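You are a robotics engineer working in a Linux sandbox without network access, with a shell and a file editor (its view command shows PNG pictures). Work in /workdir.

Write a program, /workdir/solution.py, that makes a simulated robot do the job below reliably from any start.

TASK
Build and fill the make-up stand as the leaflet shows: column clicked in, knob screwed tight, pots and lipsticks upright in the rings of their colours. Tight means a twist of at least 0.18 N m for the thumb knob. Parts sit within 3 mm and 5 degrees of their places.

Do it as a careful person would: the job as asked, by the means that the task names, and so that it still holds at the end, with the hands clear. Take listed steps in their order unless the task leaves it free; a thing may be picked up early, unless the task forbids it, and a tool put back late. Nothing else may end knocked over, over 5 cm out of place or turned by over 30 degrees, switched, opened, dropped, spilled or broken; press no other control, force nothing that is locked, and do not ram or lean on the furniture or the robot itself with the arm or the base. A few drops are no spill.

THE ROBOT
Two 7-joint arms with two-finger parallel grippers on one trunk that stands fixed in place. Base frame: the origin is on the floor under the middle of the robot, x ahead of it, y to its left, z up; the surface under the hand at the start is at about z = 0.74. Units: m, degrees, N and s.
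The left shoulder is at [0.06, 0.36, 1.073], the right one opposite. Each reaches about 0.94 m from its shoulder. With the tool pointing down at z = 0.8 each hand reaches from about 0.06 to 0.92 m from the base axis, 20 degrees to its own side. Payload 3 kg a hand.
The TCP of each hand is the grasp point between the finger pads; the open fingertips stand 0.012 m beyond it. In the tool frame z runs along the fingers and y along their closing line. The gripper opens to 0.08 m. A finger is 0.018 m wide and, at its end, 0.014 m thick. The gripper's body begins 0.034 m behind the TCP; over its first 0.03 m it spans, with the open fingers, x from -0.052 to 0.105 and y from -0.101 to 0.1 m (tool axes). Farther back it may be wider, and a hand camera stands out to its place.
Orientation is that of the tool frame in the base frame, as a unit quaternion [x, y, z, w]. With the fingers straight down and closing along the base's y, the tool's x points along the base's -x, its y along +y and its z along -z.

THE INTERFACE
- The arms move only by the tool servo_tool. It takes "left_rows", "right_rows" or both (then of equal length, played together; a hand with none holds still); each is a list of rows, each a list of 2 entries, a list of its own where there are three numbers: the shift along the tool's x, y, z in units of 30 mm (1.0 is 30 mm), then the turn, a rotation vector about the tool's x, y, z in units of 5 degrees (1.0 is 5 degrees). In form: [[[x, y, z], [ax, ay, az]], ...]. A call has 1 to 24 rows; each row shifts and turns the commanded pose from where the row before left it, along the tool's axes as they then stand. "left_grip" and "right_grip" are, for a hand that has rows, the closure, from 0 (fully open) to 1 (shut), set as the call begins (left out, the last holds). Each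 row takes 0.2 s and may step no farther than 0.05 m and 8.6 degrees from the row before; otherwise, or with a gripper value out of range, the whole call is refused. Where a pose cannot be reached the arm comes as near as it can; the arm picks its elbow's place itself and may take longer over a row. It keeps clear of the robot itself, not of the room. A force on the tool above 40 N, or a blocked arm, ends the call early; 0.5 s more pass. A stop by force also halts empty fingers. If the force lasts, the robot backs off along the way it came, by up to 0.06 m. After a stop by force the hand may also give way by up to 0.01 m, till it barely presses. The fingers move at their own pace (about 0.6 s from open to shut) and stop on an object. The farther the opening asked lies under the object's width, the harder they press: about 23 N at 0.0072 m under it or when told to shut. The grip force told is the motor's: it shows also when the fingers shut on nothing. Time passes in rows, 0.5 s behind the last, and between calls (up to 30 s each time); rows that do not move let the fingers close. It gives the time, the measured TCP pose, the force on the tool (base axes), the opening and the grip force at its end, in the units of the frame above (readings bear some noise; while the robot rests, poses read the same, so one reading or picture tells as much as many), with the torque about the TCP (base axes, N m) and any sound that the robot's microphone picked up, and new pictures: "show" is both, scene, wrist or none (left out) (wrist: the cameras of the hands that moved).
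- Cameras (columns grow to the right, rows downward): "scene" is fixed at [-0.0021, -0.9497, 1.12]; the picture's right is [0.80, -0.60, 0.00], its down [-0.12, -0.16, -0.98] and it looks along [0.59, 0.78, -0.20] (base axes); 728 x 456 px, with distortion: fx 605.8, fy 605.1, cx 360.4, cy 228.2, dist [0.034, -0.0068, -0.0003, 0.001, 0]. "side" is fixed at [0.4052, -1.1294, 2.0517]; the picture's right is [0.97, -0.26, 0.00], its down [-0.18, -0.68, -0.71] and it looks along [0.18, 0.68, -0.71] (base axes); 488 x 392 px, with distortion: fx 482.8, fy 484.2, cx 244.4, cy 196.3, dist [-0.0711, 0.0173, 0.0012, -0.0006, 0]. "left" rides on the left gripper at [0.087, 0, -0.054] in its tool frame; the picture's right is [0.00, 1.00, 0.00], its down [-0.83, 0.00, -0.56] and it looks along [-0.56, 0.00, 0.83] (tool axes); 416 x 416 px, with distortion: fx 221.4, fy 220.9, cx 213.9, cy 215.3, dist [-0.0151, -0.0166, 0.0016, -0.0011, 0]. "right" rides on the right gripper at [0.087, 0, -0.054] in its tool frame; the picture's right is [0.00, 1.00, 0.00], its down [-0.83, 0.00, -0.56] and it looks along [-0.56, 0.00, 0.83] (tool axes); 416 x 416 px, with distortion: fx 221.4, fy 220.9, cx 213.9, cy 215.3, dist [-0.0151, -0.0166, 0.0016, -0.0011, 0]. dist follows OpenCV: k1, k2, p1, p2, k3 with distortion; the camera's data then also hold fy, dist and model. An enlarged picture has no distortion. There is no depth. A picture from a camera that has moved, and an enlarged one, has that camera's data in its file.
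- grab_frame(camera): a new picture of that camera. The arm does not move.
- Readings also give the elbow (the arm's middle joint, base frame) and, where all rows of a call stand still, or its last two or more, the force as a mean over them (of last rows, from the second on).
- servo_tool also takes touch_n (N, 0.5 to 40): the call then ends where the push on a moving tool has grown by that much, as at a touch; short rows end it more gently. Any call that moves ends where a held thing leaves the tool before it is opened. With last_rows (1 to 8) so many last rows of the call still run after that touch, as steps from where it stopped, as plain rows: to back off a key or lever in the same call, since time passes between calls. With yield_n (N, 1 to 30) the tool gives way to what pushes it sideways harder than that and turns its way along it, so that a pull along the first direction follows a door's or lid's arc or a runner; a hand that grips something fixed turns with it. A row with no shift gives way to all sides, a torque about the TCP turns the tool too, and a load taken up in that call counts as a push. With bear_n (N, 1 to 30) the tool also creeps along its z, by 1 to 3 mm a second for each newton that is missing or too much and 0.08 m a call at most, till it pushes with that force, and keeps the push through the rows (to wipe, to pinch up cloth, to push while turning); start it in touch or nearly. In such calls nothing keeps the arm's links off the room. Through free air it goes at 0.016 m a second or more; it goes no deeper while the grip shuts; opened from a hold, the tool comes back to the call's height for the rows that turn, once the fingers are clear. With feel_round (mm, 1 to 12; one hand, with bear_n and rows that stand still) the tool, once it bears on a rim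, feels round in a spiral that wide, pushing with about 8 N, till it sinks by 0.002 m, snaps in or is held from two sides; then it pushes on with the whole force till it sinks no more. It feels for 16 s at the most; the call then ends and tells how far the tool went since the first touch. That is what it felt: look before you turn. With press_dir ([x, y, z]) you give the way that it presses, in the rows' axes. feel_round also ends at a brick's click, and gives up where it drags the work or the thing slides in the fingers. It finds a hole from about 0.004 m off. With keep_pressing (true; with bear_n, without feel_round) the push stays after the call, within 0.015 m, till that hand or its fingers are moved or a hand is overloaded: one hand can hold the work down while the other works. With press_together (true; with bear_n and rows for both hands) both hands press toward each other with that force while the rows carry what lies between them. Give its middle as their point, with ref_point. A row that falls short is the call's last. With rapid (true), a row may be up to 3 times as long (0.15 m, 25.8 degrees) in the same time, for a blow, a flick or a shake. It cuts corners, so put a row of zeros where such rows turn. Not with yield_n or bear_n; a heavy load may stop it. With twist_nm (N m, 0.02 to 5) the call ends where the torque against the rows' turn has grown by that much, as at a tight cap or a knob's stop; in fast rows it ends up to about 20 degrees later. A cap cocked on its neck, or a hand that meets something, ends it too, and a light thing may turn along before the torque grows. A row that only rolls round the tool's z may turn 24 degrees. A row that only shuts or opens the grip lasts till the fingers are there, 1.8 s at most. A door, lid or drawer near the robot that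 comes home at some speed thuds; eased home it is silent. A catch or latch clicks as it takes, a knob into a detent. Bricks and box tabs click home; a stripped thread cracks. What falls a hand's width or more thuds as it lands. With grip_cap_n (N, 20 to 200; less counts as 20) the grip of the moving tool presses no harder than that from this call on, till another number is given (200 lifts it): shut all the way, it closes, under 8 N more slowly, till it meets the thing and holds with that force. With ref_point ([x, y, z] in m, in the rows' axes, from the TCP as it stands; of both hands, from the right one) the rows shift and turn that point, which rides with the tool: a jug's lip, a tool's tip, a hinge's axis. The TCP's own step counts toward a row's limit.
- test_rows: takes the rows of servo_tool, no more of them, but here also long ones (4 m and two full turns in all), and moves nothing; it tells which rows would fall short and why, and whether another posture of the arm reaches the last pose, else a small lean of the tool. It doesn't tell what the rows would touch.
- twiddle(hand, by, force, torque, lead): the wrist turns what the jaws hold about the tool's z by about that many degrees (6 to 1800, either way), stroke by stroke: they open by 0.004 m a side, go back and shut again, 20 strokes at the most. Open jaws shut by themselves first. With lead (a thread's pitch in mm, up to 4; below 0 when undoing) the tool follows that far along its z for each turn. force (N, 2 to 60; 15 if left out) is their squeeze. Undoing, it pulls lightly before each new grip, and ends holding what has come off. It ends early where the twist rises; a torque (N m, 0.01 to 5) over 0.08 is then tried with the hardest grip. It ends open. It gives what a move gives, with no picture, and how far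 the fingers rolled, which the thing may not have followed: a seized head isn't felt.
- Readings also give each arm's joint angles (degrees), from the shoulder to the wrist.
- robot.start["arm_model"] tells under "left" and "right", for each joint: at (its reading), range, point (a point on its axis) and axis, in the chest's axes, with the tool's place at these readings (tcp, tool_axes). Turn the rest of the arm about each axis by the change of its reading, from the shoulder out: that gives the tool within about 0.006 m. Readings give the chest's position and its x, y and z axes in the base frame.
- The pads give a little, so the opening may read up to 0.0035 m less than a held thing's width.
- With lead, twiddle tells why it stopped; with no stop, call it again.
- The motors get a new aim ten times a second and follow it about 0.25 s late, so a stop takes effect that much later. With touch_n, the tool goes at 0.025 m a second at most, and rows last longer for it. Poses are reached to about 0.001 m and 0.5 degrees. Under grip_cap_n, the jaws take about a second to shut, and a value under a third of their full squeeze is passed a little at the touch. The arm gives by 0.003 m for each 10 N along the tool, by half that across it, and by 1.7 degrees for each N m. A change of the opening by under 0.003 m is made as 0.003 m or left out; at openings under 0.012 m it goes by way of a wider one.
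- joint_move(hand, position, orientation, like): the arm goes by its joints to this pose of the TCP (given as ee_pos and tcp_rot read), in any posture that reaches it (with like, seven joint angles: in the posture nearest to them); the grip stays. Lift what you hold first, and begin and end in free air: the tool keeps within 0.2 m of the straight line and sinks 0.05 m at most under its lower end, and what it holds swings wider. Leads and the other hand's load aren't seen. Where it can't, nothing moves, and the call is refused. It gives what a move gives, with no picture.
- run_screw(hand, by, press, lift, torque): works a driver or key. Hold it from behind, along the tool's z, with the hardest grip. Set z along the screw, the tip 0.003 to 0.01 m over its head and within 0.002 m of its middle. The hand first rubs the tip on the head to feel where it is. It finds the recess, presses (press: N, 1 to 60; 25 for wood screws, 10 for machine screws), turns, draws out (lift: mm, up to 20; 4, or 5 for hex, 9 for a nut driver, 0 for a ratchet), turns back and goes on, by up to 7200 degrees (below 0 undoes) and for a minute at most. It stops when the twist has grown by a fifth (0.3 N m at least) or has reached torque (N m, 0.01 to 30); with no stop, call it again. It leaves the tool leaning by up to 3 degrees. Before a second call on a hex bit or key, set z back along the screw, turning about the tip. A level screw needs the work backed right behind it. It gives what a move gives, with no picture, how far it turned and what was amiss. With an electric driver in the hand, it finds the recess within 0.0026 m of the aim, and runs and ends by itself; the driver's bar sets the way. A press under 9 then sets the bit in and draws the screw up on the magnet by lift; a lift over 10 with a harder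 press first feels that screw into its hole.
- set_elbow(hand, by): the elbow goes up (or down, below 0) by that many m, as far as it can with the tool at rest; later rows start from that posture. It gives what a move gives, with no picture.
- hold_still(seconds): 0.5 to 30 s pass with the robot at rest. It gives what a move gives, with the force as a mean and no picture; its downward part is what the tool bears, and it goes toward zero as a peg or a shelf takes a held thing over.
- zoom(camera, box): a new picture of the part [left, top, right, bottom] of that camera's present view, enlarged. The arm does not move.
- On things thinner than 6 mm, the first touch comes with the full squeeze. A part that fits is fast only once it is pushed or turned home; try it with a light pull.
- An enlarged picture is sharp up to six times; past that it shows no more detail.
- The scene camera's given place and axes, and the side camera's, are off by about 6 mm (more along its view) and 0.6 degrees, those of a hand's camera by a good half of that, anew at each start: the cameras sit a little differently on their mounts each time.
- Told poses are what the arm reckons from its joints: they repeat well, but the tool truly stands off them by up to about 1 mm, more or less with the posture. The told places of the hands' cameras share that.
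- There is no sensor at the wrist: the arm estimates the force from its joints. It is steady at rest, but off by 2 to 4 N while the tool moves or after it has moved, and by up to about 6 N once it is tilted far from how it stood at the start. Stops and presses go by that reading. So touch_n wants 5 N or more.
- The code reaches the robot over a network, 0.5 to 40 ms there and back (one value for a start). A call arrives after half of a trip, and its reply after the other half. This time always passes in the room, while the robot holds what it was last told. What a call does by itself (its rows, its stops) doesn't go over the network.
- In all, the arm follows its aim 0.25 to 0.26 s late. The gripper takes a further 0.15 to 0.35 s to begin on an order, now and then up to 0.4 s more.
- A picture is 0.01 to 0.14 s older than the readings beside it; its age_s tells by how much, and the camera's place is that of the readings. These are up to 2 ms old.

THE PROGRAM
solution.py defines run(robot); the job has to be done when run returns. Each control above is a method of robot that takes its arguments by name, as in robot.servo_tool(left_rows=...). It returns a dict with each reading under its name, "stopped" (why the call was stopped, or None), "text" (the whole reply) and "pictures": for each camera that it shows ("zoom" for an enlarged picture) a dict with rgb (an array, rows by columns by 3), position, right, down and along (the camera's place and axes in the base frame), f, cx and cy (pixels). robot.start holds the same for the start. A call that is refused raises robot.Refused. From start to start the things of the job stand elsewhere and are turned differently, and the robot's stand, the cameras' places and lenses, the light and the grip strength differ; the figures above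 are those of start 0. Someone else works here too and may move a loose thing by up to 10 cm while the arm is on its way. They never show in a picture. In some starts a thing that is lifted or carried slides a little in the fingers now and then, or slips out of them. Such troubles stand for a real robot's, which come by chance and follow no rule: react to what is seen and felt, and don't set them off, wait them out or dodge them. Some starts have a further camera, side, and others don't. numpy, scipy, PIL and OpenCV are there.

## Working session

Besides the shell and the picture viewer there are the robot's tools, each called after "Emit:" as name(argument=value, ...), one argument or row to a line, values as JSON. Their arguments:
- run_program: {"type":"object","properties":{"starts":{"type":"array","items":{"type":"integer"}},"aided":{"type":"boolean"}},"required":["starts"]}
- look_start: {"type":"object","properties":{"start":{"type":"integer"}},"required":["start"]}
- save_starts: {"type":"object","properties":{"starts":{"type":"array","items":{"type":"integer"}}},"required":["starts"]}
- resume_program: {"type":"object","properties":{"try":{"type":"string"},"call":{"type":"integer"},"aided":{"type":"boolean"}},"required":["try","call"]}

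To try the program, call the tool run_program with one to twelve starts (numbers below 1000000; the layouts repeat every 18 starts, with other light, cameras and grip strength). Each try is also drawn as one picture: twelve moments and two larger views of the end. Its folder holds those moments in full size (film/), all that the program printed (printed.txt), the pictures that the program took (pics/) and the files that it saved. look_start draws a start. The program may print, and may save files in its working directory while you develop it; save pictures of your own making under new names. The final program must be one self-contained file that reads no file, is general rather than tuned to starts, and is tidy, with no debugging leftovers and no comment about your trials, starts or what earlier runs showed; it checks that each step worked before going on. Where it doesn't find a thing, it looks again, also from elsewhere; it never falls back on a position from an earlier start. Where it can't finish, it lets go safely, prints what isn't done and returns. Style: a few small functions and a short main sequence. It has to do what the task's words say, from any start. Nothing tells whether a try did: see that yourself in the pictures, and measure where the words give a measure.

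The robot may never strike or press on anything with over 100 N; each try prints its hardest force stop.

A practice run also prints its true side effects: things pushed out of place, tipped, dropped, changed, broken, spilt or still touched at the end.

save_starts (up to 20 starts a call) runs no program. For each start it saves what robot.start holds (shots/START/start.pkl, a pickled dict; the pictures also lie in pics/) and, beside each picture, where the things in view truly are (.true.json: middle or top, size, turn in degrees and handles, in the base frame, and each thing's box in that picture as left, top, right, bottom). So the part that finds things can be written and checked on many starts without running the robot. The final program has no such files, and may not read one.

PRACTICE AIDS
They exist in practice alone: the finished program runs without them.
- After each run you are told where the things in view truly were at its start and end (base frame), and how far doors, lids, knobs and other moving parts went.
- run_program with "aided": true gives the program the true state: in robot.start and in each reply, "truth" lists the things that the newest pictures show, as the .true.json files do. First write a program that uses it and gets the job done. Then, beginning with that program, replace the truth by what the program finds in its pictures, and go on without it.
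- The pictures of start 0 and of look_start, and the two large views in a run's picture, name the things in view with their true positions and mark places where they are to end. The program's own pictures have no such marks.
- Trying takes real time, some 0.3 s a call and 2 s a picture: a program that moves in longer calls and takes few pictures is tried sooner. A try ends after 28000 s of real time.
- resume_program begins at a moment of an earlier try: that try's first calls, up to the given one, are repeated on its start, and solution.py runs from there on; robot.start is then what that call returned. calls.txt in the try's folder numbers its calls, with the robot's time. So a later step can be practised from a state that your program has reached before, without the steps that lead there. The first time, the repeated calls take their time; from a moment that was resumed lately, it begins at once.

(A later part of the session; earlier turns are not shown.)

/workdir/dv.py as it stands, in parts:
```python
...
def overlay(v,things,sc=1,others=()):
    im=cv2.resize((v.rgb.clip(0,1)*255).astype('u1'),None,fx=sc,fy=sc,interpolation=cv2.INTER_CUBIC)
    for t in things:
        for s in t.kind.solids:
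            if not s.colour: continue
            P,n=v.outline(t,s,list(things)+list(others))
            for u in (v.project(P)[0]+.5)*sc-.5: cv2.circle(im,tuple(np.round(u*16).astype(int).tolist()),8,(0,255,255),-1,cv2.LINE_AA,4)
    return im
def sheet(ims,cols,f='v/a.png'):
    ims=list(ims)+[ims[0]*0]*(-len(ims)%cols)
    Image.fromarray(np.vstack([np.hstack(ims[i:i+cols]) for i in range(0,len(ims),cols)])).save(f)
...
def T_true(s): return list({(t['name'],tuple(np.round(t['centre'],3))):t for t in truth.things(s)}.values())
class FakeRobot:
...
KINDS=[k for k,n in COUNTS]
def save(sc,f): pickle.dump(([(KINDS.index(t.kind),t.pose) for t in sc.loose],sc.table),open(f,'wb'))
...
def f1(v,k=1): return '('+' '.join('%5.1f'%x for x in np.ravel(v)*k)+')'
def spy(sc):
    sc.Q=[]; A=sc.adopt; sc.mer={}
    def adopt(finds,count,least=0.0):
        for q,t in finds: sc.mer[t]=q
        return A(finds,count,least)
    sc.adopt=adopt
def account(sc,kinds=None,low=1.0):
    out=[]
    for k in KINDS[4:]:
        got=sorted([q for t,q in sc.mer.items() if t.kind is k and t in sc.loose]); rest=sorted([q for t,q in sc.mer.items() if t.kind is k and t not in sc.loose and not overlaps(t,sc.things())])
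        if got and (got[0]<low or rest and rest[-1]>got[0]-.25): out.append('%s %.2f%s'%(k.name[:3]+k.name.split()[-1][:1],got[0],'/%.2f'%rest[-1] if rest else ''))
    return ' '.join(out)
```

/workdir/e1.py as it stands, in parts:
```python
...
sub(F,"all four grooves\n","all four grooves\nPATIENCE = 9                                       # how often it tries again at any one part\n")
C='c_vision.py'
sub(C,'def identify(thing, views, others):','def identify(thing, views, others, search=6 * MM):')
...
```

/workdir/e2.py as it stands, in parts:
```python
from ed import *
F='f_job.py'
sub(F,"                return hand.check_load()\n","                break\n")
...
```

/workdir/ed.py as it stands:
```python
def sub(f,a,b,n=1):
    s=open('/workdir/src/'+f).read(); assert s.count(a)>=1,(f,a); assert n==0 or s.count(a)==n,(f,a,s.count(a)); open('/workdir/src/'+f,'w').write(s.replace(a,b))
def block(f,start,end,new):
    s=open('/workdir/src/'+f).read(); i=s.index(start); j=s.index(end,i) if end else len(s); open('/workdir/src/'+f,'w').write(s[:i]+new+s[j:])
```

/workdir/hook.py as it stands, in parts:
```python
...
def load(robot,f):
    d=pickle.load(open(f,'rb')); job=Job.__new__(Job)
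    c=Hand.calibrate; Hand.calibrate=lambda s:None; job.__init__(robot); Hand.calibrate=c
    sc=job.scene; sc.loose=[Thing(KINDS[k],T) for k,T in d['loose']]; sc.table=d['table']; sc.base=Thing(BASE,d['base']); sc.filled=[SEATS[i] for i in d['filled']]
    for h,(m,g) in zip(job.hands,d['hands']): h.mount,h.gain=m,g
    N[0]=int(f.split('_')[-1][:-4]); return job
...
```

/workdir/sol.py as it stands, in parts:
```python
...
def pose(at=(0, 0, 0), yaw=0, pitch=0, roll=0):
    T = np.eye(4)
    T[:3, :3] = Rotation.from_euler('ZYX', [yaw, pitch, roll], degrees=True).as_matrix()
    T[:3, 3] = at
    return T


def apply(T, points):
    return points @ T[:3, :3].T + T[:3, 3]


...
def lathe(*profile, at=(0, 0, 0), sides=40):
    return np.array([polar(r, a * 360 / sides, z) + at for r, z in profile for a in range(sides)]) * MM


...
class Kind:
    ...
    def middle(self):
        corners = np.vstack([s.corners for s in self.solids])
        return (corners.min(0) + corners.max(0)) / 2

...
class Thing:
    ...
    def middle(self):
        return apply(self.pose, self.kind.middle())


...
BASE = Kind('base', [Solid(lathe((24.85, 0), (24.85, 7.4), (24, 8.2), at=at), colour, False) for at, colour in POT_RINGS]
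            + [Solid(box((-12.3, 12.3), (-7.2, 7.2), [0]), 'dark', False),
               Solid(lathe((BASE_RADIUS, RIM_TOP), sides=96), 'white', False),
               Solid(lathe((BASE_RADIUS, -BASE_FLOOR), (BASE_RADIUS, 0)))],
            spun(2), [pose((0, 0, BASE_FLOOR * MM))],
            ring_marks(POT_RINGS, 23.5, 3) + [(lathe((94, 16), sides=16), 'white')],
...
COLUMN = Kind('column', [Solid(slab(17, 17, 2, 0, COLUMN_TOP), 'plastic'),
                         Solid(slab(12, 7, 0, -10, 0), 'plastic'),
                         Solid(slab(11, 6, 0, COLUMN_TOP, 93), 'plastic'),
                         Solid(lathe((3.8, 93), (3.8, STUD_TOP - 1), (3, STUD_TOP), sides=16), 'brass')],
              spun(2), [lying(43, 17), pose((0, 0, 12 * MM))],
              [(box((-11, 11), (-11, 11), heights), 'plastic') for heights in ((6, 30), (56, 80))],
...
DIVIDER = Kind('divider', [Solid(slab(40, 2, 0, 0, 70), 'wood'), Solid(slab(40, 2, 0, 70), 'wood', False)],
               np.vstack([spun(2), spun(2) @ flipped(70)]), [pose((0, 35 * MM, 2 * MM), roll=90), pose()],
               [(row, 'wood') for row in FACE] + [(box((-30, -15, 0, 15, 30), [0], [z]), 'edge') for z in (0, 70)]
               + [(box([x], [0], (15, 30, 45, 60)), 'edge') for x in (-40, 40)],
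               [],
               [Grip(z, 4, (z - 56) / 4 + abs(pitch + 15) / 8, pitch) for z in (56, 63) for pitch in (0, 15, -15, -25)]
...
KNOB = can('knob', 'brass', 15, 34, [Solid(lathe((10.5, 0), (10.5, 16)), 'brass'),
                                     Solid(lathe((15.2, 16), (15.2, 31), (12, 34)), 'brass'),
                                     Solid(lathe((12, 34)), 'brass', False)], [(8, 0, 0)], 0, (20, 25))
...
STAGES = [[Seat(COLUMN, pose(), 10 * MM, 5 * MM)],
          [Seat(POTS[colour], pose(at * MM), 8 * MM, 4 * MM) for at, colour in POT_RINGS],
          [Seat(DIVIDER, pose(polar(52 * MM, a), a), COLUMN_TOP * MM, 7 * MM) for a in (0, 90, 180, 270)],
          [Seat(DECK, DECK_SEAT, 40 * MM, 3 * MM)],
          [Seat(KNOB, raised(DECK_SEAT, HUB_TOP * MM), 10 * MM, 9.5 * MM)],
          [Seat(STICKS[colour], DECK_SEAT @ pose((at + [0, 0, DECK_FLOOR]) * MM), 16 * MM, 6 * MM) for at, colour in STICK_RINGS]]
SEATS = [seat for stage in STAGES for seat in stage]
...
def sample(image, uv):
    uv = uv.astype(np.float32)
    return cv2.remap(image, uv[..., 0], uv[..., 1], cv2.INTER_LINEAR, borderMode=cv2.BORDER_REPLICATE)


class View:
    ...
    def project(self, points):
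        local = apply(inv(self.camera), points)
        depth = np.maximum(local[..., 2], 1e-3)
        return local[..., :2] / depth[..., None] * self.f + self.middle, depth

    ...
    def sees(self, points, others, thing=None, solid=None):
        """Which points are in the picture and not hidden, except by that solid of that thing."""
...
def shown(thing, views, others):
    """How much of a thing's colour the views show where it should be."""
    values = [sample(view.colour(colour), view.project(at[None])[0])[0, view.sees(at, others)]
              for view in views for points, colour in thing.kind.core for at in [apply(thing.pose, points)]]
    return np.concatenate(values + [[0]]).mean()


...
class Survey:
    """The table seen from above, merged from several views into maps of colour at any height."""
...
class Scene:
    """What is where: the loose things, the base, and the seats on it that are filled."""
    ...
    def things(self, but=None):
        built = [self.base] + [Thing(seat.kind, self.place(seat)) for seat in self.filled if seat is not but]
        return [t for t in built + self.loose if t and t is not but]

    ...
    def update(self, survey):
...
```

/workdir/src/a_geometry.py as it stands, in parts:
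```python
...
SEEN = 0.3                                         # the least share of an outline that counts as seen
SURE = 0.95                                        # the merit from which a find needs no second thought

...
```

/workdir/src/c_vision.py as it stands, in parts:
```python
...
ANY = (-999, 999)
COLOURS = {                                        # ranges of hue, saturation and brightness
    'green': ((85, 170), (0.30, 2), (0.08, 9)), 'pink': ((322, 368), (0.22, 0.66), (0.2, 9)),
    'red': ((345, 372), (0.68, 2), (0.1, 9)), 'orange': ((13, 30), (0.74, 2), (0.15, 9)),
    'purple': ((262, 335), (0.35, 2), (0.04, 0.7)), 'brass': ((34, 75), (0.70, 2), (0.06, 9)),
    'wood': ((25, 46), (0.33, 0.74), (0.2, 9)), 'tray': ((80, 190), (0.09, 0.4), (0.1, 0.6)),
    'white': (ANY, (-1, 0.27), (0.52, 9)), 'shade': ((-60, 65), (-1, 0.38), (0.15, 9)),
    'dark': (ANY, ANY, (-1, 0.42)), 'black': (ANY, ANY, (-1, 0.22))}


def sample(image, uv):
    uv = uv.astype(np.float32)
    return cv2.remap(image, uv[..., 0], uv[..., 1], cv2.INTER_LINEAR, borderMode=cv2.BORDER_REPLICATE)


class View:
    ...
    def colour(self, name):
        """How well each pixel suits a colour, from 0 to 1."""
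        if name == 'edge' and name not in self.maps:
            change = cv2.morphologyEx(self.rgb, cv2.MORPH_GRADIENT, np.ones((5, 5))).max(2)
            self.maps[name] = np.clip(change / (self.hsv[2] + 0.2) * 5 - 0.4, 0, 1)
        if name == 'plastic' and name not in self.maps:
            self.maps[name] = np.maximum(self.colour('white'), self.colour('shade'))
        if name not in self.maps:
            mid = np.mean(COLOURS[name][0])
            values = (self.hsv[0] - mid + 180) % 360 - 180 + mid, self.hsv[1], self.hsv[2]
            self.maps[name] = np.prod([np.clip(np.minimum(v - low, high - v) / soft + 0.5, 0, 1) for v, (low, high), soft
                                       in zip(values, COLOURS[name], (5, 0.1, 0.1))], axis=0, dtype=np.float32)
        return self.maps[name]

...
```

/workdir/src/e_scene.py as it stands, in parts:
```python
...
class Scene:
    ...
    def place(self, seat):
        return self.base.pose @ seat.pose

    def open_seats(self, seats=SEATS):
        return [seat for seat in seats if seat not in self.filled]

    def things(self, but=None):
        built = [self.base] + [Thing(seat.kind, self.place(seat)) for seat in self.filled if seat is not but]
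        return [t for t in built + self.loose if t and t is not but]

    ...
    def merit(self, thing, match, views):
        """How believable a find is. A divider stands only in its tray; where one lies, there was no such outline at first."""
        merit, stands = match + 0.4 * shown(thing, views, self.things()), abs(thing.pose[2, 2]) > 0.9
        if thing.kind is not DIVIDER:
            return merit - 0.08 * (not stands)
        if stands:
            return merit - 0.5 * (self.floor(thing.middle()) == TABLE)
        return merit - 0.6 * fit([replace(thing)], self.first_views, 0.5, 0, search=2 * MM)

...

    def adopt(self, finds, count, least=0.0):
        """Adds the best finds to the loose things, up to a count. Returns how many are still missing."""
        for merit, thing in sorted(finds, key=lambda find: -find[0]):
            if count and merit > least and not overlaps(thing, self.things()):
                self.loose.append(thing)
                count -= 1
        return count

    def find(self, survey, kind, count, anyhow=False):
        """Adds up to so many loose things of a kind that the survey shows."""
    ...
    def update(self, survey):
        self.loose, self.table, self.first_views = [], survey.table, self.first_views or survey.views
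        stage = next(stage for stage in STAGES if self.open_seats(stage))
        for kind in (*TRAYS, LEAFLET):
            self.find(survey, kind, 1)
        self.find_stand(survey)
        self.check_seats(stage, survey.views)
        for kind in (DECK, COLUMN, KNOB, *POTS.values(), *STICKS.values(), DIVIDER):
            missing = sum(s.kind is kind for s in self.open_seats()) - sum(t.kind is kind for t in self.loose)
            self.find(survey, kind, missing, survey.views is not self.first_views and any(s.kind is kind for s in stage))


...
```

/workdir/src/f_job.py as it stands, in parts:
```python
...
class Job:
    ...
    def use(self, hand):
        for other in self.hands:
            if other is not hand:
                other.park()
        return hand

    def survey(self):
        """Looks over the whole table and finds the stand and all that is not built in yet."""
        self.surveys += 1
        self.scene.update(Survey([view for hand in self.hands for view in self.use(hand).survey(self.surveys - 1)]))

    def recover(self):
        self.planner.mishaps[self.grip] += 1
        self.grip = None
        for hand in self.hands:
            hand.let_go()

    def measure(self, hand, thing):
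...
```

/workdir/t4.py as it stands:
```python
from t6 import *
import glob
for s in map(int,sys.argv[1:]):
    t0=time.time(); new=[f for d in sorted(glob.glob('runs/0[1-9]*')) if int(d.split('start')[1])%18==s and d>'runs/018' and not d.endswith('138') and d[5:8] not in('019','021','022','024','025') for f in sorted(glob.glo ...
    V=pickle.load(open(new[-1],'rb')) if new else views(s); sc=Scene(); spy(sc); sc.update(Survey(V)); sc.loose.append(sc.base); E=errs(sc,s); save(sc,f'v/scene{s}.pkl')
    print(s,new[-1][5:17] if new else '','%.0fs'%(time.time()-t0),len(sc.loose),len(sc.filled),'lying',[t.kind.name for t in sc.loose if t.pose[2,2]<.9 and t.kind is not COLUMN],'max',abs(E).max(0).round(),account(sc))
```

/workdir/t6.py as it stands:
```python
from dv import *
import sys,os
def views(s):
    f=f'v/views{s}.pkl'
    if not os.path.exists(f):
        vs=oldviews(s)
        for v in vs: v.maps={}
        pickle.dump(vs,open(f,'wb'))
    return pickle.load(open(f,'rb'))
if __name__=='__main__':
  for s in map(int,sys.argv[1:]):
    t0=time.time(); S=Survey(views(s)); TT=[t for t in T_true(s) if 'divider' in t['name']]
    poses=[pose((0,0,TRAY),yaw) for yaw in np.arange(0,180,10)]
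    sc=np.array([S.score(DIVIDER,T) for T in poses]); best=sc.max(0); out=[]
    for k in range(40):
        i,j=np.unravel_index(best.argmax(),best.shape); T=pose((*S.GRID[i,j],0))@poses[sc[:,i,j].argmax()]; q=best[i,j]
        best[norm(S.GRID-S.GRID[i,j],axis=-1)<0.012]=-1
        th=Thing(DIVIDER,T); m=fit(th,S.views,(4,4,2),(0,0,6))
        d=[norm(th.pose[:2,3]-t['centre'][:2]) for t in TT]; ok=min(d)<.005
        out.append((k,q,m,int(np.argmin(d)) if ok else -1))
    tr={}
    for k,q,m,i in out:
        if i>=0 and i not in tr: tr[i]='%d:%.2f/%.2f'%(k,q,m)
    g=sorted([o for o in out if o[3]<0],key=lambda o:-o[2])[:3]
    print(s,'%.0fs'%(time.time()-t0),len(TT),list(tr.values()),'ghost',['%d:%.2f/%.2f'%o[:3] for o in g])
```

```bash
cd /workdir && cat > t31.py <<'EOF'
from t6 import *
import glob
for s,V in ((8,pickle.load(open(sorted(glob.glob('runs/023_start152/views_*'))[0],'rb'))),(16,views(16))):
    sc=Scene(); spy(sc); sc.update(Survey(V)); print(s,Counter(t.kind.name for t in sc.loose))
    for t,q in sc.mer.items():
        if s==16 and t.kind is POTS['green'] or s==8 and t.kind not in TRAYS and q<.95 and q>.4: print('  ',t.kind.name,'%.2f'%q,f1(t.middle(),1000),'%.2f'%t.pose[2,2],t in sc.loose)
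    if s==8:
        print([(x['name'],np.round(x['centre'],3)) for x in T_true(8) if min(norm(t.middle()[:2]-x['centre'][:2]) for t in sc.things())>.01])
        sheet([cv2.resize(overlay(v,sc.things()),(520,520)) for v in V],3)
EOF
python3 t31.py; head -30 runs/023_start152/log.txt | cut -c1-200
```

```text
8 Counter({'divider': 4, 'tray': 2, 'pink pot': 2, 'green pot': 2, 'purple lipstick': 2, 'orange lipstick': 2, 'leaflet': 1, 'deck': 1, 'column': 1, 'knob': 1, 'red lipstick': 1})
   leaflet 0.86 (847.0 -654.6 881.5) 1.00 False
   leaflet 0.86 (861.7 -654.7 881.5) 1.00 False
   leaflet 0.86 (880.0 -654.8 881.5) 1.00 False
   leaflet 0.80 (734.4 -653.5 881.5) 1.00 False
   knob 0.58 (785.5 307.3 762.0) -0.00 False
   knob 0.49 (780.6 318.6 762.0) -0.00 False
   knob 0.50 (787.9 321.7 762.0) 0.00 False
   knob 0.48 (783.3 303.5 762.0) 0.00 False
   knob 0.42 (795.2 307.9 762.0) -0.00 False
   knob 0.52 (778.3 307.5 762.0) -0.00 False
   pink pot 0.76 (908.1 -350.8 761.0) 0.00 False
   pink pot 0.73 (920.3 -353.9 761.0) 0.00 False
   pink pot 0.81 (753.1 -202.5 768.0) -0.00 False
   pink pot 0.75 (759.0 -205.9 768.0) 0.00 False
   green pot 0.95 (927.1 -209.1 758.0) 1.00 False
   green pot 0.87 (927.6 -208.4 761.0) 0.00 False
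   green pot 0.79 (924.3 -206.3 761.0) 0.00 False
   green pot 0.65 (817.2 -277.2 768.0) 0.00 False
   green pot 0.69 (932.8 -206.0 761.0) 0.00 False
   green pot 0.78 (923.4 -204.4 761.0) -0.00 False
   green pot 0.93 (806.9 -273.9 768.0) 0.00 False
   green pot 0.67 (923.9 -210.8 761.0) 0.00 False
   green pot 0.91 (807.5 -272.9 768.0) 0.00 False
   green pot 0.70 (814.8 -274.6 768.0) -0.00 False
   red lipstick 0.60 (783.5 -370.0 757.0) -0.00 False
   red lipstick 0.46 (793.4 -343.5 757.0) 0.00 False
   purple lipstick 0.42 (690.7 -203.2 757.0) 0.00 False
   orange lipstick 0.51 (677.9 -274.0 783.0) 1.00 False
   orange lipstick 0.42 (666.8 -246.2 783.0) 1.00 False
   orange lipstick 0.49 (682.6 -285.7 757.0) 0.00 False
   orange lipstick 0.43 (592.6 -283.4 750.0) -0.00 False
   orange lipstick 0.42 (563.4 -280.6 750.0) -0.00 False
   orange lipstick 0.46 (580.0 -286.0 750.0) -0.00 False
   divider 0.43 (791.2 -104.1 742.0) 0.00 False
   divider 0.47 (915.6 -272.5 742.0) 0.00 False
   divider 0.64 (621.4 390.4 782.0) 1.00 False
   divider 0.71 (626.4 332.4 782.0) 1.00 False
   divider 0.68 (636.7 276.2 781.9) 1.00 False
[('red-cased lipstick', array([ 0.63, -0.31,  0.78]))]
16 Counter({'divider': 4, 'tray': 2, 'pink pot': 2, 'green pot': 2, 'red lipstick': 2, 'purple lipstick': 2, 'orange lipstick': 2, 'leaflet': 1, 'deck': 1, 'column': 1, 'knob': 1})
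   green pot 1.34 (766.5 -341.1 765.0) 1.00 True
   green pot 1.33 (844.1 -255.8 765.0) 1.00 False
   green pot 1.34 (766.9 -341.5 765.0) 1.00 False
   green pot 1.33 (766.1 -340.7 765.0) 1.00 False
   green pot 1.33 (843.3 -256.2 765.0) -1.00 False
   green pot 1.35 (842.9 -255.3 765.0) -1.00 True
   green pot 1.32 (844.8 -256.3 765.0) 1.00 False
   green pot 1.05 (767.0 -342.4 768.0) 0.00 False
   green pot 0.92 (843.3 -257.0 768.0) 0.00 False
   green pot 1.08 (764.6 -341.2 768.0) -0.00 False
   green pot 0.83 (838.5 -254.9 768.0) 0.00 False
   green pot 0.57 (851.3 -255.4 768.0) 0.00 False
   green pot 0.53 (776.2 -342.5 768.0) 0.00 False
   green pot 0.85 (841.4 -250.1 768.0) -0.00 False
   green pot 0.49 (854.2 -251.4 768.0) -0.00 False
   green pot 0.85 (765.6 -335.9 768.0) -0.00 False
[23] SURVEY 19 loose 0 filled; down: [('column', '(895.8 174.0 757.1)')]
[23] GRASP base left cost 0.0 tilt 0 dir -9 cam 14 reach 0.603 at (691.6 95.2 780.4)
[27] fit base m0.86 (2.0 0.8 0.1) (-0.0 0.0 -0.1) at (715.9 4.6 758.5) 
[30] lower -0.6 (0.6 -0.1) Fz 0
[36] failed base m0.12 (7.5 -6.2 -0.2) (-0.0 0.0 -3.1) at (659.5 -5.2 757.4) #1 (m0 0.07)
[36] TROUBLE the stand is not where it was elbow y 0.388
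[62] SURVEY 20 loose 0 filled; down: [('column', '(894.9 174.4 757.1)')]
[62] GRASP column left cost 3.0 tilt 40 dir 16 cam 16 reach 0.691 at (873.8 168.5 759.4)
[66] fit column m0.61 (0.8 0.9 0.0) (0.0 -0.0 0.3) at (951.6 190.8 757.1) 
[69] lower -0.7 (-0.3 0.3) Fz -2
[72] held column m0.73 (0.8 -0.2 0.2) (0.4 2.2 -0.6)  
[75]    set_e l by=0.3 (679.5 0.4 879.1) F (0.4 0.6 -2.2) w34.1  
[76] fit base m0.88 (-0.4 0.3 -1.0) (-0.0 0.0 0.2) at (680.9 0.0 757.5) 
[80] held column m0.78 (0.3 0.1 -0.0) (0.0 -0.5 0.1)  
[81] fit base m0.88 (-0.2 0.0 0.2) (-0.0 -0.0 -0.0) at (680.7 0.0 757.7) 
[85] lower 0.5 (-0.6 -0.2) Fz -0
[86]    servo l touch=15 (679.1 1.0 837.5) F (2.9 2.6 -3.2) w34.1 touch heard: snap
[86] lower -1.6 (0.6 0.6) Fz -3
[89] GRASP green pot right cost 3.9 tilt 0 dir -15 cam -180 reach 0.673 at (810.2 -276.6 776.0)
[90]    set_e l by=0.3 (678.7 0.1 918.0) F (0.6 1.2 -1.2) w46.0  
[92]    set_e l by=0.3 (450.1 459.8 1080.9) F (1.0 -0.3 -0.7) w46.0  
[95] fit pot m0.90 (-0.3 1.5 0.1) (-0.0 0.0 -0.0) at (809.9 -275.1 747.1) 
[98] lower -0.0 (0.3 1.0) Fz 0
[103]    set_e r by=0.3 (649.9 48.0 825.5) F (1.2 1.2 -1.4) w42.1  
[104] fit base m0.61 (0.7 0.7 0.1) (0.0 0.0 -0.1) at (681.4 0.7 757.8) 
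[108] held pot m0.72 (0.3 0.1 -0.4) (-0.1 0.0 0.0)  
[109] fit base m0.61 (0.3 -0.4 0.5) (0.0 0.0 0.0) at (681.7 0.4 758.3) 
[113] lower 0.1 (0.2 0.3) Fz 1
[117] fit base m0.72 (-0.1 0.3 -0.9) (0.0 0.0 0.2) at (681.6 0.7 757.3) 
[117] seat pot m0.72 (-0.1 -0.4 0.5) (-1.3 0.2 0.0) at (651.0 48.4 757.8) 
```

View /workdir/v/a.png

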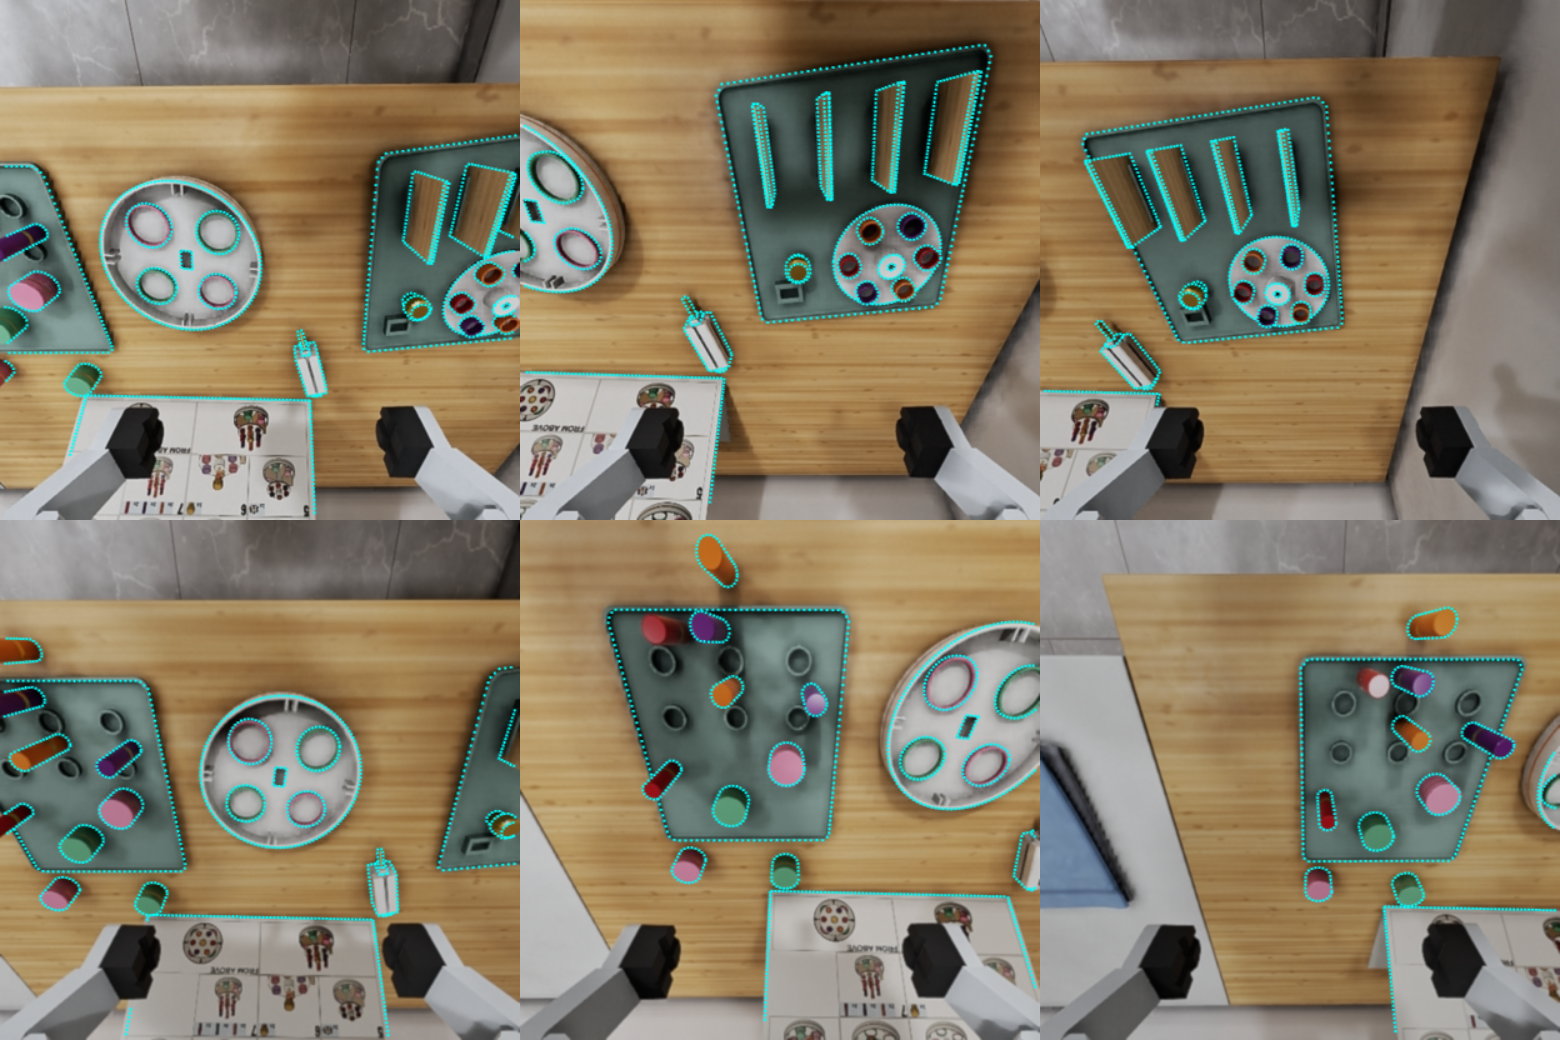

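```bash
cd /workdir && cat > e3.py <<'EOF'
from ed import *
F='f_job.py'
block(F,'    def survey(self):','    def recover(self):','''    def survey(self):
        """Finds the stand and all that is not built in yet. Where a part is missing, it adds views from elsewhere."""
        views = []
        for _ in range(2):
            views += [view for hand in self.hands for view in self.use(hand).survey(self.surveys)]
            self.surveys += 1
            self.scene.update(Survey(views))
            if not any(self.scene.missing(seat.kind) for seat in SEATS):
                break

''')
E='e_scene.py'
sub(E,'''        merit, stands = match + 0.4 * shown(thing, views, self.things()), abs(thing.pose[2, 2]) > 0.9
        if thing.kind is not DIVIDER:
            return merit - 0.08 * (not stands)
        if stands:''','''        merit = match + 0.4 * shown(thing, views, self.things())
        if thing.kind is not DIVIDER:
            return merit - 0.08 * (thing.pose[2, 2] < 0.9)
        if abs(thing.pose[2, 2]) > 0.9:''')
sub(E,'''            missing = sum(s.kind is kind for s in self.open_seats()) - sum(t.kind is kind for t in self.loose)
            self.find(survey, kind, missing, survey''','''            self.find(survey, kind, self.missing(kind), survey''')
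sub(E,'''    def things(self, but=None):''','''    def missing(self, kind):
        return sum(seat.kind is kind for seat in self.open_seats()) - sum(t.kind is kind for t in self.loose)

    def things(self, but=None):''')
EOF
python3 e3.py && ./build.sh
cat > t23.py <<'EOF'
# re-run Scene.update on logged later surveys
from dv import *
import glob,sys,re
def redo(a):
    d,n=a.split(':'); d=glob.glob('runs/*_start'+d if '_' not in d else 'runs/'+d)[0]; V=pickle.load(open(d+'/views_%03d.pkl'%int(n),'rb'))
    st=pickle.load(open([f for f in sorted(glob.glob(d+'/state_*.pkl'),key=lambda f:int(f.split('_')[-1][:-4])) if int(f.split('_')[-1][:-4])<int(n)][-1],'rb')); sc=Scene()
    sc.base=Thing(BASE,st['base']); sc.filled=[SEATS[i] for i in st['filled']]
    sc.first_views=pickle.load(open(sorted(glob.glob(d+'/views_0*'))[0],'rb')); I=sc.inspect; out=[]
    def insp(seat,v): r=I(seat,v); out.append('%s%d%s'%('F' if seat in sc.filled else 'o',r[1],'' if r[2] or not r[1] else '^'+f1(r[0].pose[:3,3]-sc.place(seat)[:3,3],1000))); return r
    sc.inspect=insp; spy(sc); t0=time.time(); sc.update(Survey(V))
    odd=['%s %.2f %s z%.2f'%(t.kind.name,sc.mer.get(t,9),f1(t.middle(),1000),t.pose[2,2]) for t in sc.loose if t.pose[2,2]<.999 and t.kind is not COLUMN or abs(t.pose[2,:3]).max()<.999]
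    print(a,'%.0fs'%(time.time()-t0),' '.join(out),'missing',len(sc.open_seats())+3-len(sc.loose),odd,account(sc,low=.6))
    return sc,V,d
if __name__=='__main__':
    for a in sys.argv[1:]: redo(a)
EOF
export OMP_NUM_THREADS=1
python3 t23.py 020_start143:568 020_start143:803 020_start143:959 023_start152:342 023_start152:498 023_start152:751 > v/o1.txt 2>&1 &
python3 t23.py 023_start158:558 023_start151:259 023_start151:494 023_start146:747 020_start127:294 020_start135:354 023_start151:75 > v/o2.txt 2>&1; wait; cat v/o1.txt v/o2.txt
```

```text
020_start143:568 39s F1^( -2.0  -2.1   6.9) o0 F1 o0 missing 0 ['divider 9.00 (657.9 -44.0 802.0) z1.00', 'divider 1.17 (666.2 450.2 767.3) z-0.08', 'divider 1.03 (709.8 555.2 757.0) z0.22'] divd 1.03/0.82
020_start143:803 43s o1^( -1.2  -2.0   6.4) o0 F1 o0 missing 0 ['divider 9.00 (666.3 -32.2 800.7) z1.00', 'divider 1.14 (665.2 450.7 764.2) z-0.08', 'divider 0.93 (708.7 554.8 760.8) z0.18'] divd 0.93/0.71
020_start143:959 30s F1 o0 F1 o0 missing 0 ['divider 0.97 (696.6 453.1 749.0) z-0.00', 'divider 0.51 (826.3 -61.5 742.0) z0.00'] divd 0.51/0.46
023_start152:342 37s F1 o0 o0 F1 missing 1 ['divider 1.10 (645.9 255.9 760.5) z-0.16'] 
023_start152:498 66s F0 o0 o0 F1 missing 0 ['divider 0.69 (647.4 200.3 742.1) z0.00', 'divider 0.51 (645.7 237.5 758.1) z-0.17'] divd 0.51/0.11 redl 0.66/0.44
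023_start152:751 45s o1 o0 o0 F1 missing 0 ['divider 0.77 (650.1 200.2 742.0) z-0.00', 'divider 0.51 (642.9 241.6 786.5) z-0.02'] divd 0.51/0.43
023_start158:558 41s o0 missing 0 ['deck 0.93 (811.5 513.7 780.0) z0.98', 'knob 0.80 (782.9 454.9 762.0) z0.00'] 
023_start151:259 37s o0 o0 o0 F1 missing 0 ['divider 0.82 (651.3 160.3 742.1) z0.00'] knok 0.55
023_start151:494 29s o0 missing 0 ['knob 0.24 (643.1  -7.8 894.1) z0.21'] knok 0.24 purl 0.67/0.46
023_start146:747 12s o1 missing 0 [] 
020_start127:294 29s o0 F1 o0 o0 missing 0 ['divider 0.50 (1041.5 -194.0 863.5) z0.88'] divd 0.50/0.49
020_start135:354 23s o1 o0 F1 F1 missing 0 ['divider 0.46 (759.2  -8.0 742.0) z0.00'] divd 0.46/0.46
023_start151:75 46s o0 missing 0 ['knob 0.71 (573.6 341.0 755.0) z0.00'] 
```

```bash
cd /workdir && cat > t32.py <<'EOF'
# crops round a point for logged surveys: args run:n:x,y,z[:half]
from t23 import *
rows=[]
for a in sys.argv[2:]:
    r,n,p,*h=a.split(':'); sc,V,d=redo(r+':'+n); p=np.array(eval(p))*MM; h=int(h[0]) if h else 60; ims=[]
    for v in V:
        uv,dep=v.project(p[None]); u=uv[0]; s=h*MM*v.f/dep[0]
        if (u<0).any() or (u>v.rgb.shape[0]).any(): continue
        k=260/(2*s); im=overlay(v,sc.things(),2); M=np.array([[k/2,0,130-u[0]*k],[0,k/2,130-u[1]*k]]); ims.append((dep[0]/v.f,cv2.warpAffine(im,M,(260,260))))
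    ims=[i for _,i in sorted(ims,key=lambda x:x[0])][:5]; rows+=ims+[np.zeros((260,260,3),'u1')]*(5-len(ims))
sheet(rows,5,sys.argv[1])
EOF
export OMP_NUM_THREADS=1
python3 t32.py v/a.png 023_start151:75:573,341,755 023_start151:494:660,0,880:90 023_start158:558:790,470,770:110 > v/o1.txt 2>&1 &
python3 t32.py v/b.png 023_start152:498:650,220,760:100 020_start135:354:700,0,780:150 020_start127:294:700,0,780:150 > v/o2.txt 2>&1; wait; python3 - <<'EOF'
from PIL import Image
import numpy as np
Image.fromarray(np.vstack([np.array(Image.open(f)) for f in('/workdir/v/a.png','/workdir/v/b.png')])).save('/workdir/v/a.png')
EOF
grep -i error v/o1.txt v/o2.txt
```

```text
(no output)
```

View /workdir/v/a.png

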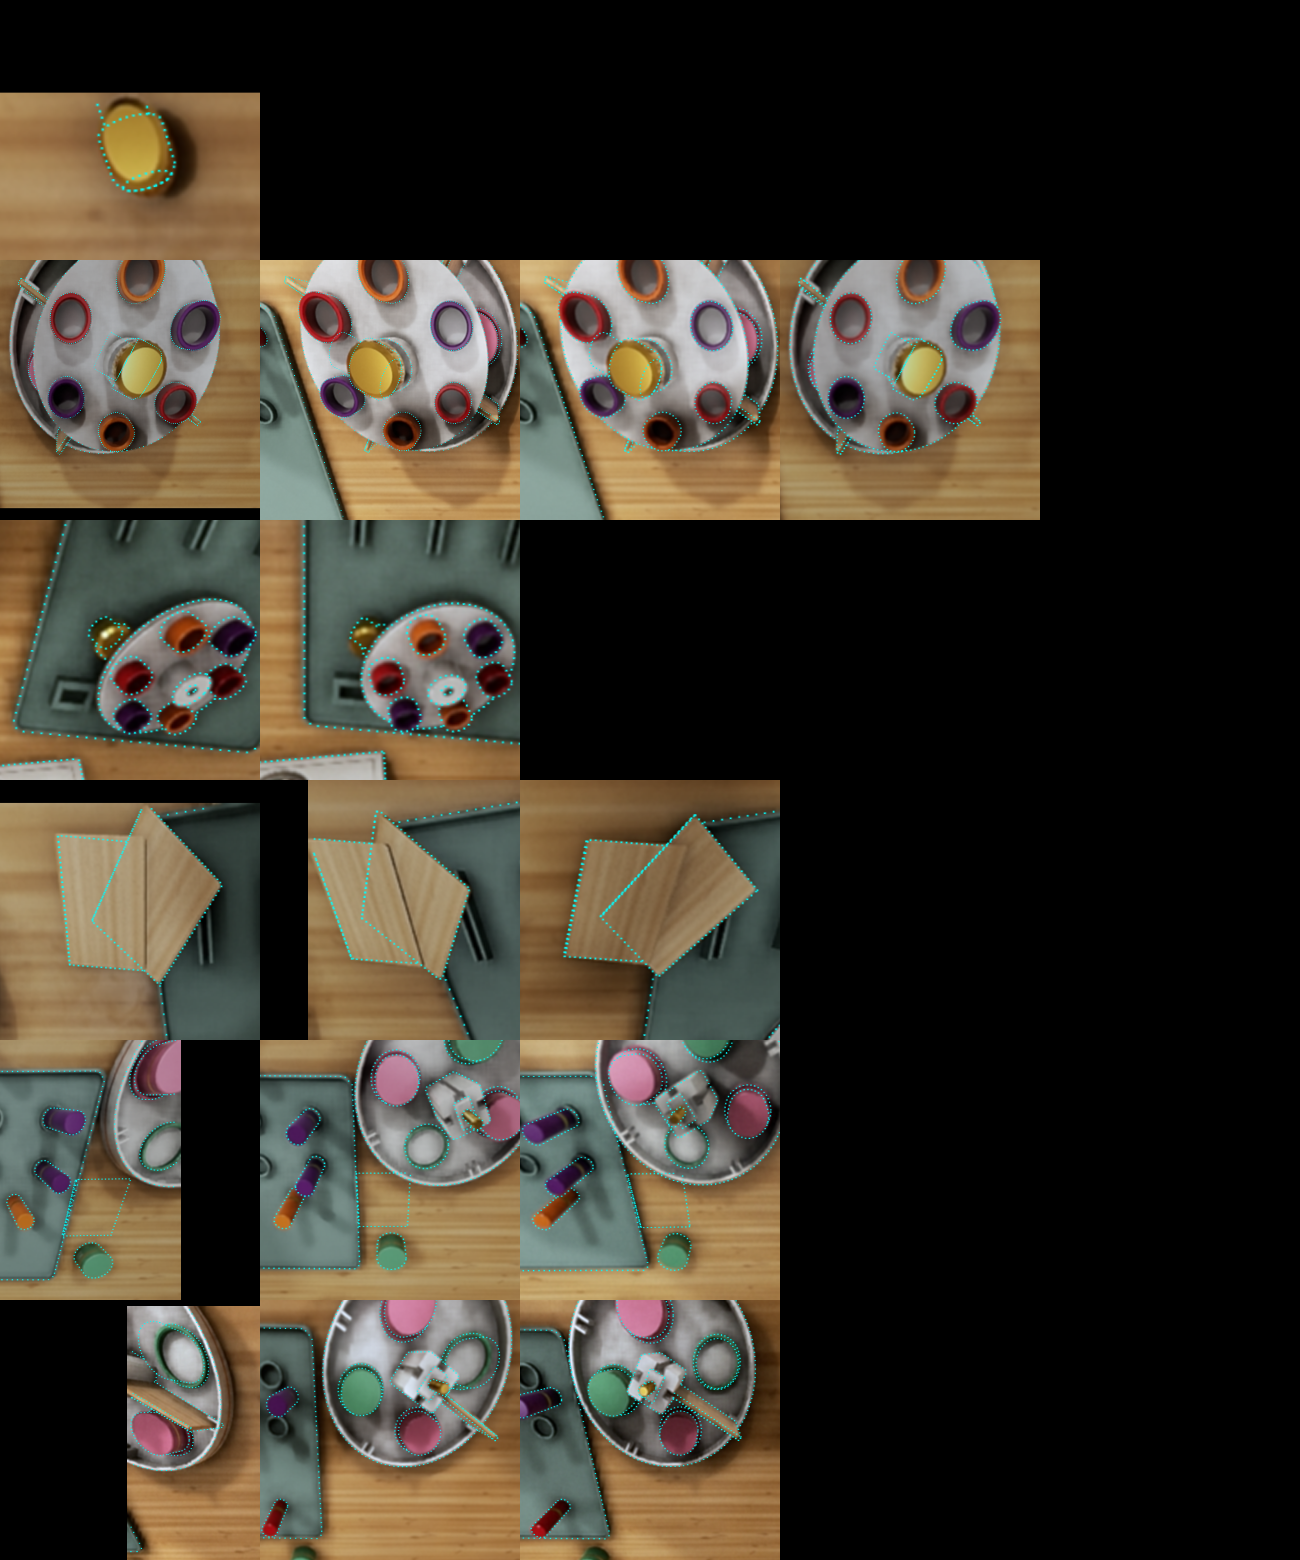

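```bash
cd /workdir && cat > t33.py <<'EOF'
from dv import *
import glob
pts=lathe((8,34),(3,34),sides=8)
for d in sorted(glob.glob('runs/02[03]*')):
    V=pickle.load(open(sorted(glob.glob(d+'/views_0*'))[0],'rb')); st=pickle.load(open(sorted(glob.glob(d+'/state_0*'))[0],'rb'))
    K=[T for k,T in st['loose'] if KINDS[k] is KNOB]; o=[]; W=[]
    for v in V:
        h,s,b=v.hsv; m=(h>20)&(h<60)&(s>.33)&(s<.74)&(b>.3); W.append(np.c_[h[m],s[m]])
        if K and v.sees(apply(K[0],pts),[]).all():
            uv=v.project(apply(K[0],pts)[None])[0]; o.append('%.0f/%.2f/%.2f'%tuple(np.median(sample(c,uv)) for c in v.hsv))
    W=np.vstack(W); print(d[-3:],'wood h',np.percentile(W[:,0],[1,50,99]).round(),'s',np.percentile(W[:,1],[50,95]).round(2),' '.join(o))
V=pickle.load(open('runs/023_start151/views_494.pkl','rb')); st=pickle.load(open('runs/023_start151/state_494.pkl','rb')); T=st['base']@STAGES[4][0].pose
for v in V:
    if v.sees(apply(T,pts),[]).all(): uv=v.project(apply(T,pts)[None])[0]; print('%.0f/%.2f/%.2f'%tuple(np.median(sample(c,uv)) for c in v.hsv))
EOF
python3 t33.py
```

```text
127 wood h [27. 30. 35.] s [0.6  0.69] 35/0.86/0.51 35/0.91/0.32 36/0.85/0.47
129 wood h [28. 32. 38.] s [0.54 0.63] 38/0.80/0.48 35/0.93/0.25 39/0.75/0.62
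130 wood h [27. 30. 37.] s [0.58 0.68] 36/0.83/0.54 33/0.95/0.27 37/0.81/0.50
132 wood h [28. 35. 40.] s [0.51 0.62] 36/0.85/0.34 46/0.63/0.78 37/0.79/0.46 37/0.77/0.53
133 wood h [28. 32. 37.] s [0.58 0.68] 34/0.92/0.28 70/0.39/1.12
135 wood h [29. 35. 41.] s [0.49 0.59] 40/0.73/0.60 38/0.84/0.32
136 wood h [28. 34. 41.] s [0.54 0.65] 36/0.87/0.36 37/0.79/0.50 36/0.82/0.45 37/0.80/0.47
138 wood h [28. 32. 39.] s [0.57 0.67] 36/0.87/0.33 37/0.83/0.44 36/0.84/0.46 36/0.83/0.41
140 wood h [27. 32. 42.] s [0.56 0.66] 35/0.86/0.34 35/0.84/0.42
143 wood h [29. 35. 40.] s [0.5 0.6] 38/0.76/0.53 38/0.83/0.39 38/0.77/0.50
144 wood h [28. 34. 40.] s [0.52 0.63] 36/0.81/0.44 36/0.85/0.34 37/0.81/0.41
145 wood h [27. 33. 39.] s [0.54 0.64] 36/0.81/0.46 36/0.85/0.37 36/0.78/0.53
146 wood h [29. 32. 36.] s [0.58 0.67] 37/0.85/0.43 37/0.89/0.33 38/0.85/0.43
148 wood h [28. 33. 39.] s [0.52 0.62] 37/0.78/0.55 36/0.91/0.28 38/0.73/0.63
149 wood h [28. 31. 37.] s [0.58 0.68] 37/0.87/0.42 37/0.81/0.52 38/0.77/0.66
151 wood h [28. 34. 39.] s [0.53 0.63] 36/0.89/0.30 54/0.43/0.80
152 wood h [29. 35. 40.] s [0.49 0.59] 37/0.79/0.42 38/0.79/0.38 38/0.78/0.42
155 wood h [28. 34. 40.] s [0.53 0.64] 37/0.78/0.52 37/0.88/0.33 37/0.81/0.43
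158 wood h [28. 33. 40.] s [0.56 0.67] 35/0.91/0.30 37/0.88/0.35
161 wood h [30. 33. 38.] s [0.52 0.61] 39/0.79/0.45 38/0.88/0.29 40/0.81/0.42
42/0.70/0.74
42/0.70/0.73
50/0.52/0.73
51/0.51/0.76
```

```bash
cd /workdir && cat > e4.py <<'EOF'
from ed import *
C='c_vision.py'
block(C,"COLOURS = {","def sample(",'''COLOURS = {                                        # ranges of hue, saturation and brightness
    'green': ((85, 170), (0.30, 2), (0.08, 9)), 'pink': ((322, 368), (0.22, 0.66), (0.2, 9)),
    'red': ((345, 372), (0.68, 2), (0.1, 9)), 'orange': ((13, 30), (0.74, 2), (0.15, 9)),
    'purple': ((262, 335), (0.35, 2), (0.04, 0.7)), 'tray': ((80, 190), (0.09, 0.4), (0.1, 0.6)),
    'ochre': ((33, 75), (0.70, 2), (0.06, 9)), 'gleam': ((43, 80), (0.33, 2), (0.55, 9)),
    'wood': ((25, 46), (0.33, 0.74), (0.2, 9)), 'white': (ANY, (-1, 0.27), (0.52, 9)),
    'shade': ((-60, 65), (-1, 0.38), (0.15, 9)), 'dark': (ANY, ANY, (-1, 0.42)), 'black': (ANY, ANY, (-1, 0.22))}
BLENDS = {'plastic': ('white', 'shade'), 'brass': ('ochre', 'gleam')}


''')
sub(C,"""        if name == 'plastic' and name not in self.maps:
            self.maps[name] = np.maximum(self.colour('white'), self.colour('shade'))""","""        if name in BLENDS and name not in self.maps:
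            self.maps[name] = np.maximum(*map(self.colour, BLENDS[name]))""")
E='e_scene.py'
sub(E,'def adopt(self, finds, count, least=0.0):','def adopt(self, finds, count, least=LIKELY):')
sub('a_geometry.py',"SURE = 0.95                                        # the merit from which a find needs no second thought","LIKELY, SURE = 0.52, 0.9                           # the merits from which a find counts, and needs no second thought")
EOF
python3 e4.py && ./build.sh; sed -i 's/def adopt(finds,count,least=0.0)/def adopt(finds,count,least=LIKELY)/' dv.py; time sh all4.sh t4.py; python3 t23.py 023_start151:494 023_start151:75  023_start146:747 023_start158:558
```

```text
0 023_start144 36s 21 0 lying [] max [2. 2. 2.] knok 0.99 redl 0.95 purl 0.75
1 023_start145 32s 21 0 lying [] max [3. 2. 1.] knok 1.00
2 023_start146 23s 21 0 lying [] max [3. 3. 1.] purl 0.84
3 020_start129 26s 21 0 lying [] max [2. 2. 1.] knok 0.89 redl 0.96 purl 0.78
4 023_start148 35s 21 0 lying [] max [1. 2. 1.] knok 0.93 purl 0.78/0.45
5 023_start149 30s 21 0 lying [] max [3. 2. 2.] colc 0.91 knok 0.75 grep 0.97
6 020_start132 31s 21 0 lying [] max [2. 1. 1.] colc 0.94 knok 0.97
7 023_start151 32s 21 0 lying [] max [1. 1. 2.] colc 0.90 knok 0.77 redl 0.97 purl 0.76
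8 023_start152 30s 20 0 lying [] max [2. 2. 0.] colc 1.00 divd 1.00/0.47
9 020_start135 31s 21 0 lying [] max [3. 2. 0.] decd 0.94 knok 0.83 divd 0.89/0.48
10 020_start136 30s 21 0 lying [] max [2. 3. 1.] redl 0.87 purl 0.90
11 023_start155 30s 21 0 lying [] max [2. 2. 1.] decd 0.98 knok 0.98 purl 0.79
12 018_start120 32s 21 0 lying [] max [2. 2. 2.] decd 0.98 knok 0.98 grep 1.00 purl 0.97
13  21s 21 0 lying [] max [3. 3. 0.] purl 0.93/0.47
14 023_start158 30s 21 0 lying [] max [2. 2. 1.] purl 0.78
15 018_start123 24s 21 0 lying [] max [2. 2. 0.] purl 0.78
16  20s 21 0 lying [] max [3. 1. 1.] knok 0.59 purl 0.88
17 023_start161 29s 21 0 lying [] max [2. 2. 1.] 
023_start151:494 10s o1 missing 0 [] purl 0.67/0.46
023_start151:75 30s o0 missing 0 ['knob 0.80 (574.4 337.4 755.0) z0.00'] 
023_start146:747 11s o1 missing 0 [] 
023_start158:558 32s o0 missing 0 ['deck 0.93 (811.5 513.7 780.0) z0.98', 'knob 0.62 (777.3 454.6 762.0) z-0.00'] 
real	4m37.002s
user	8m32.622s
sys	0m3.129s
```

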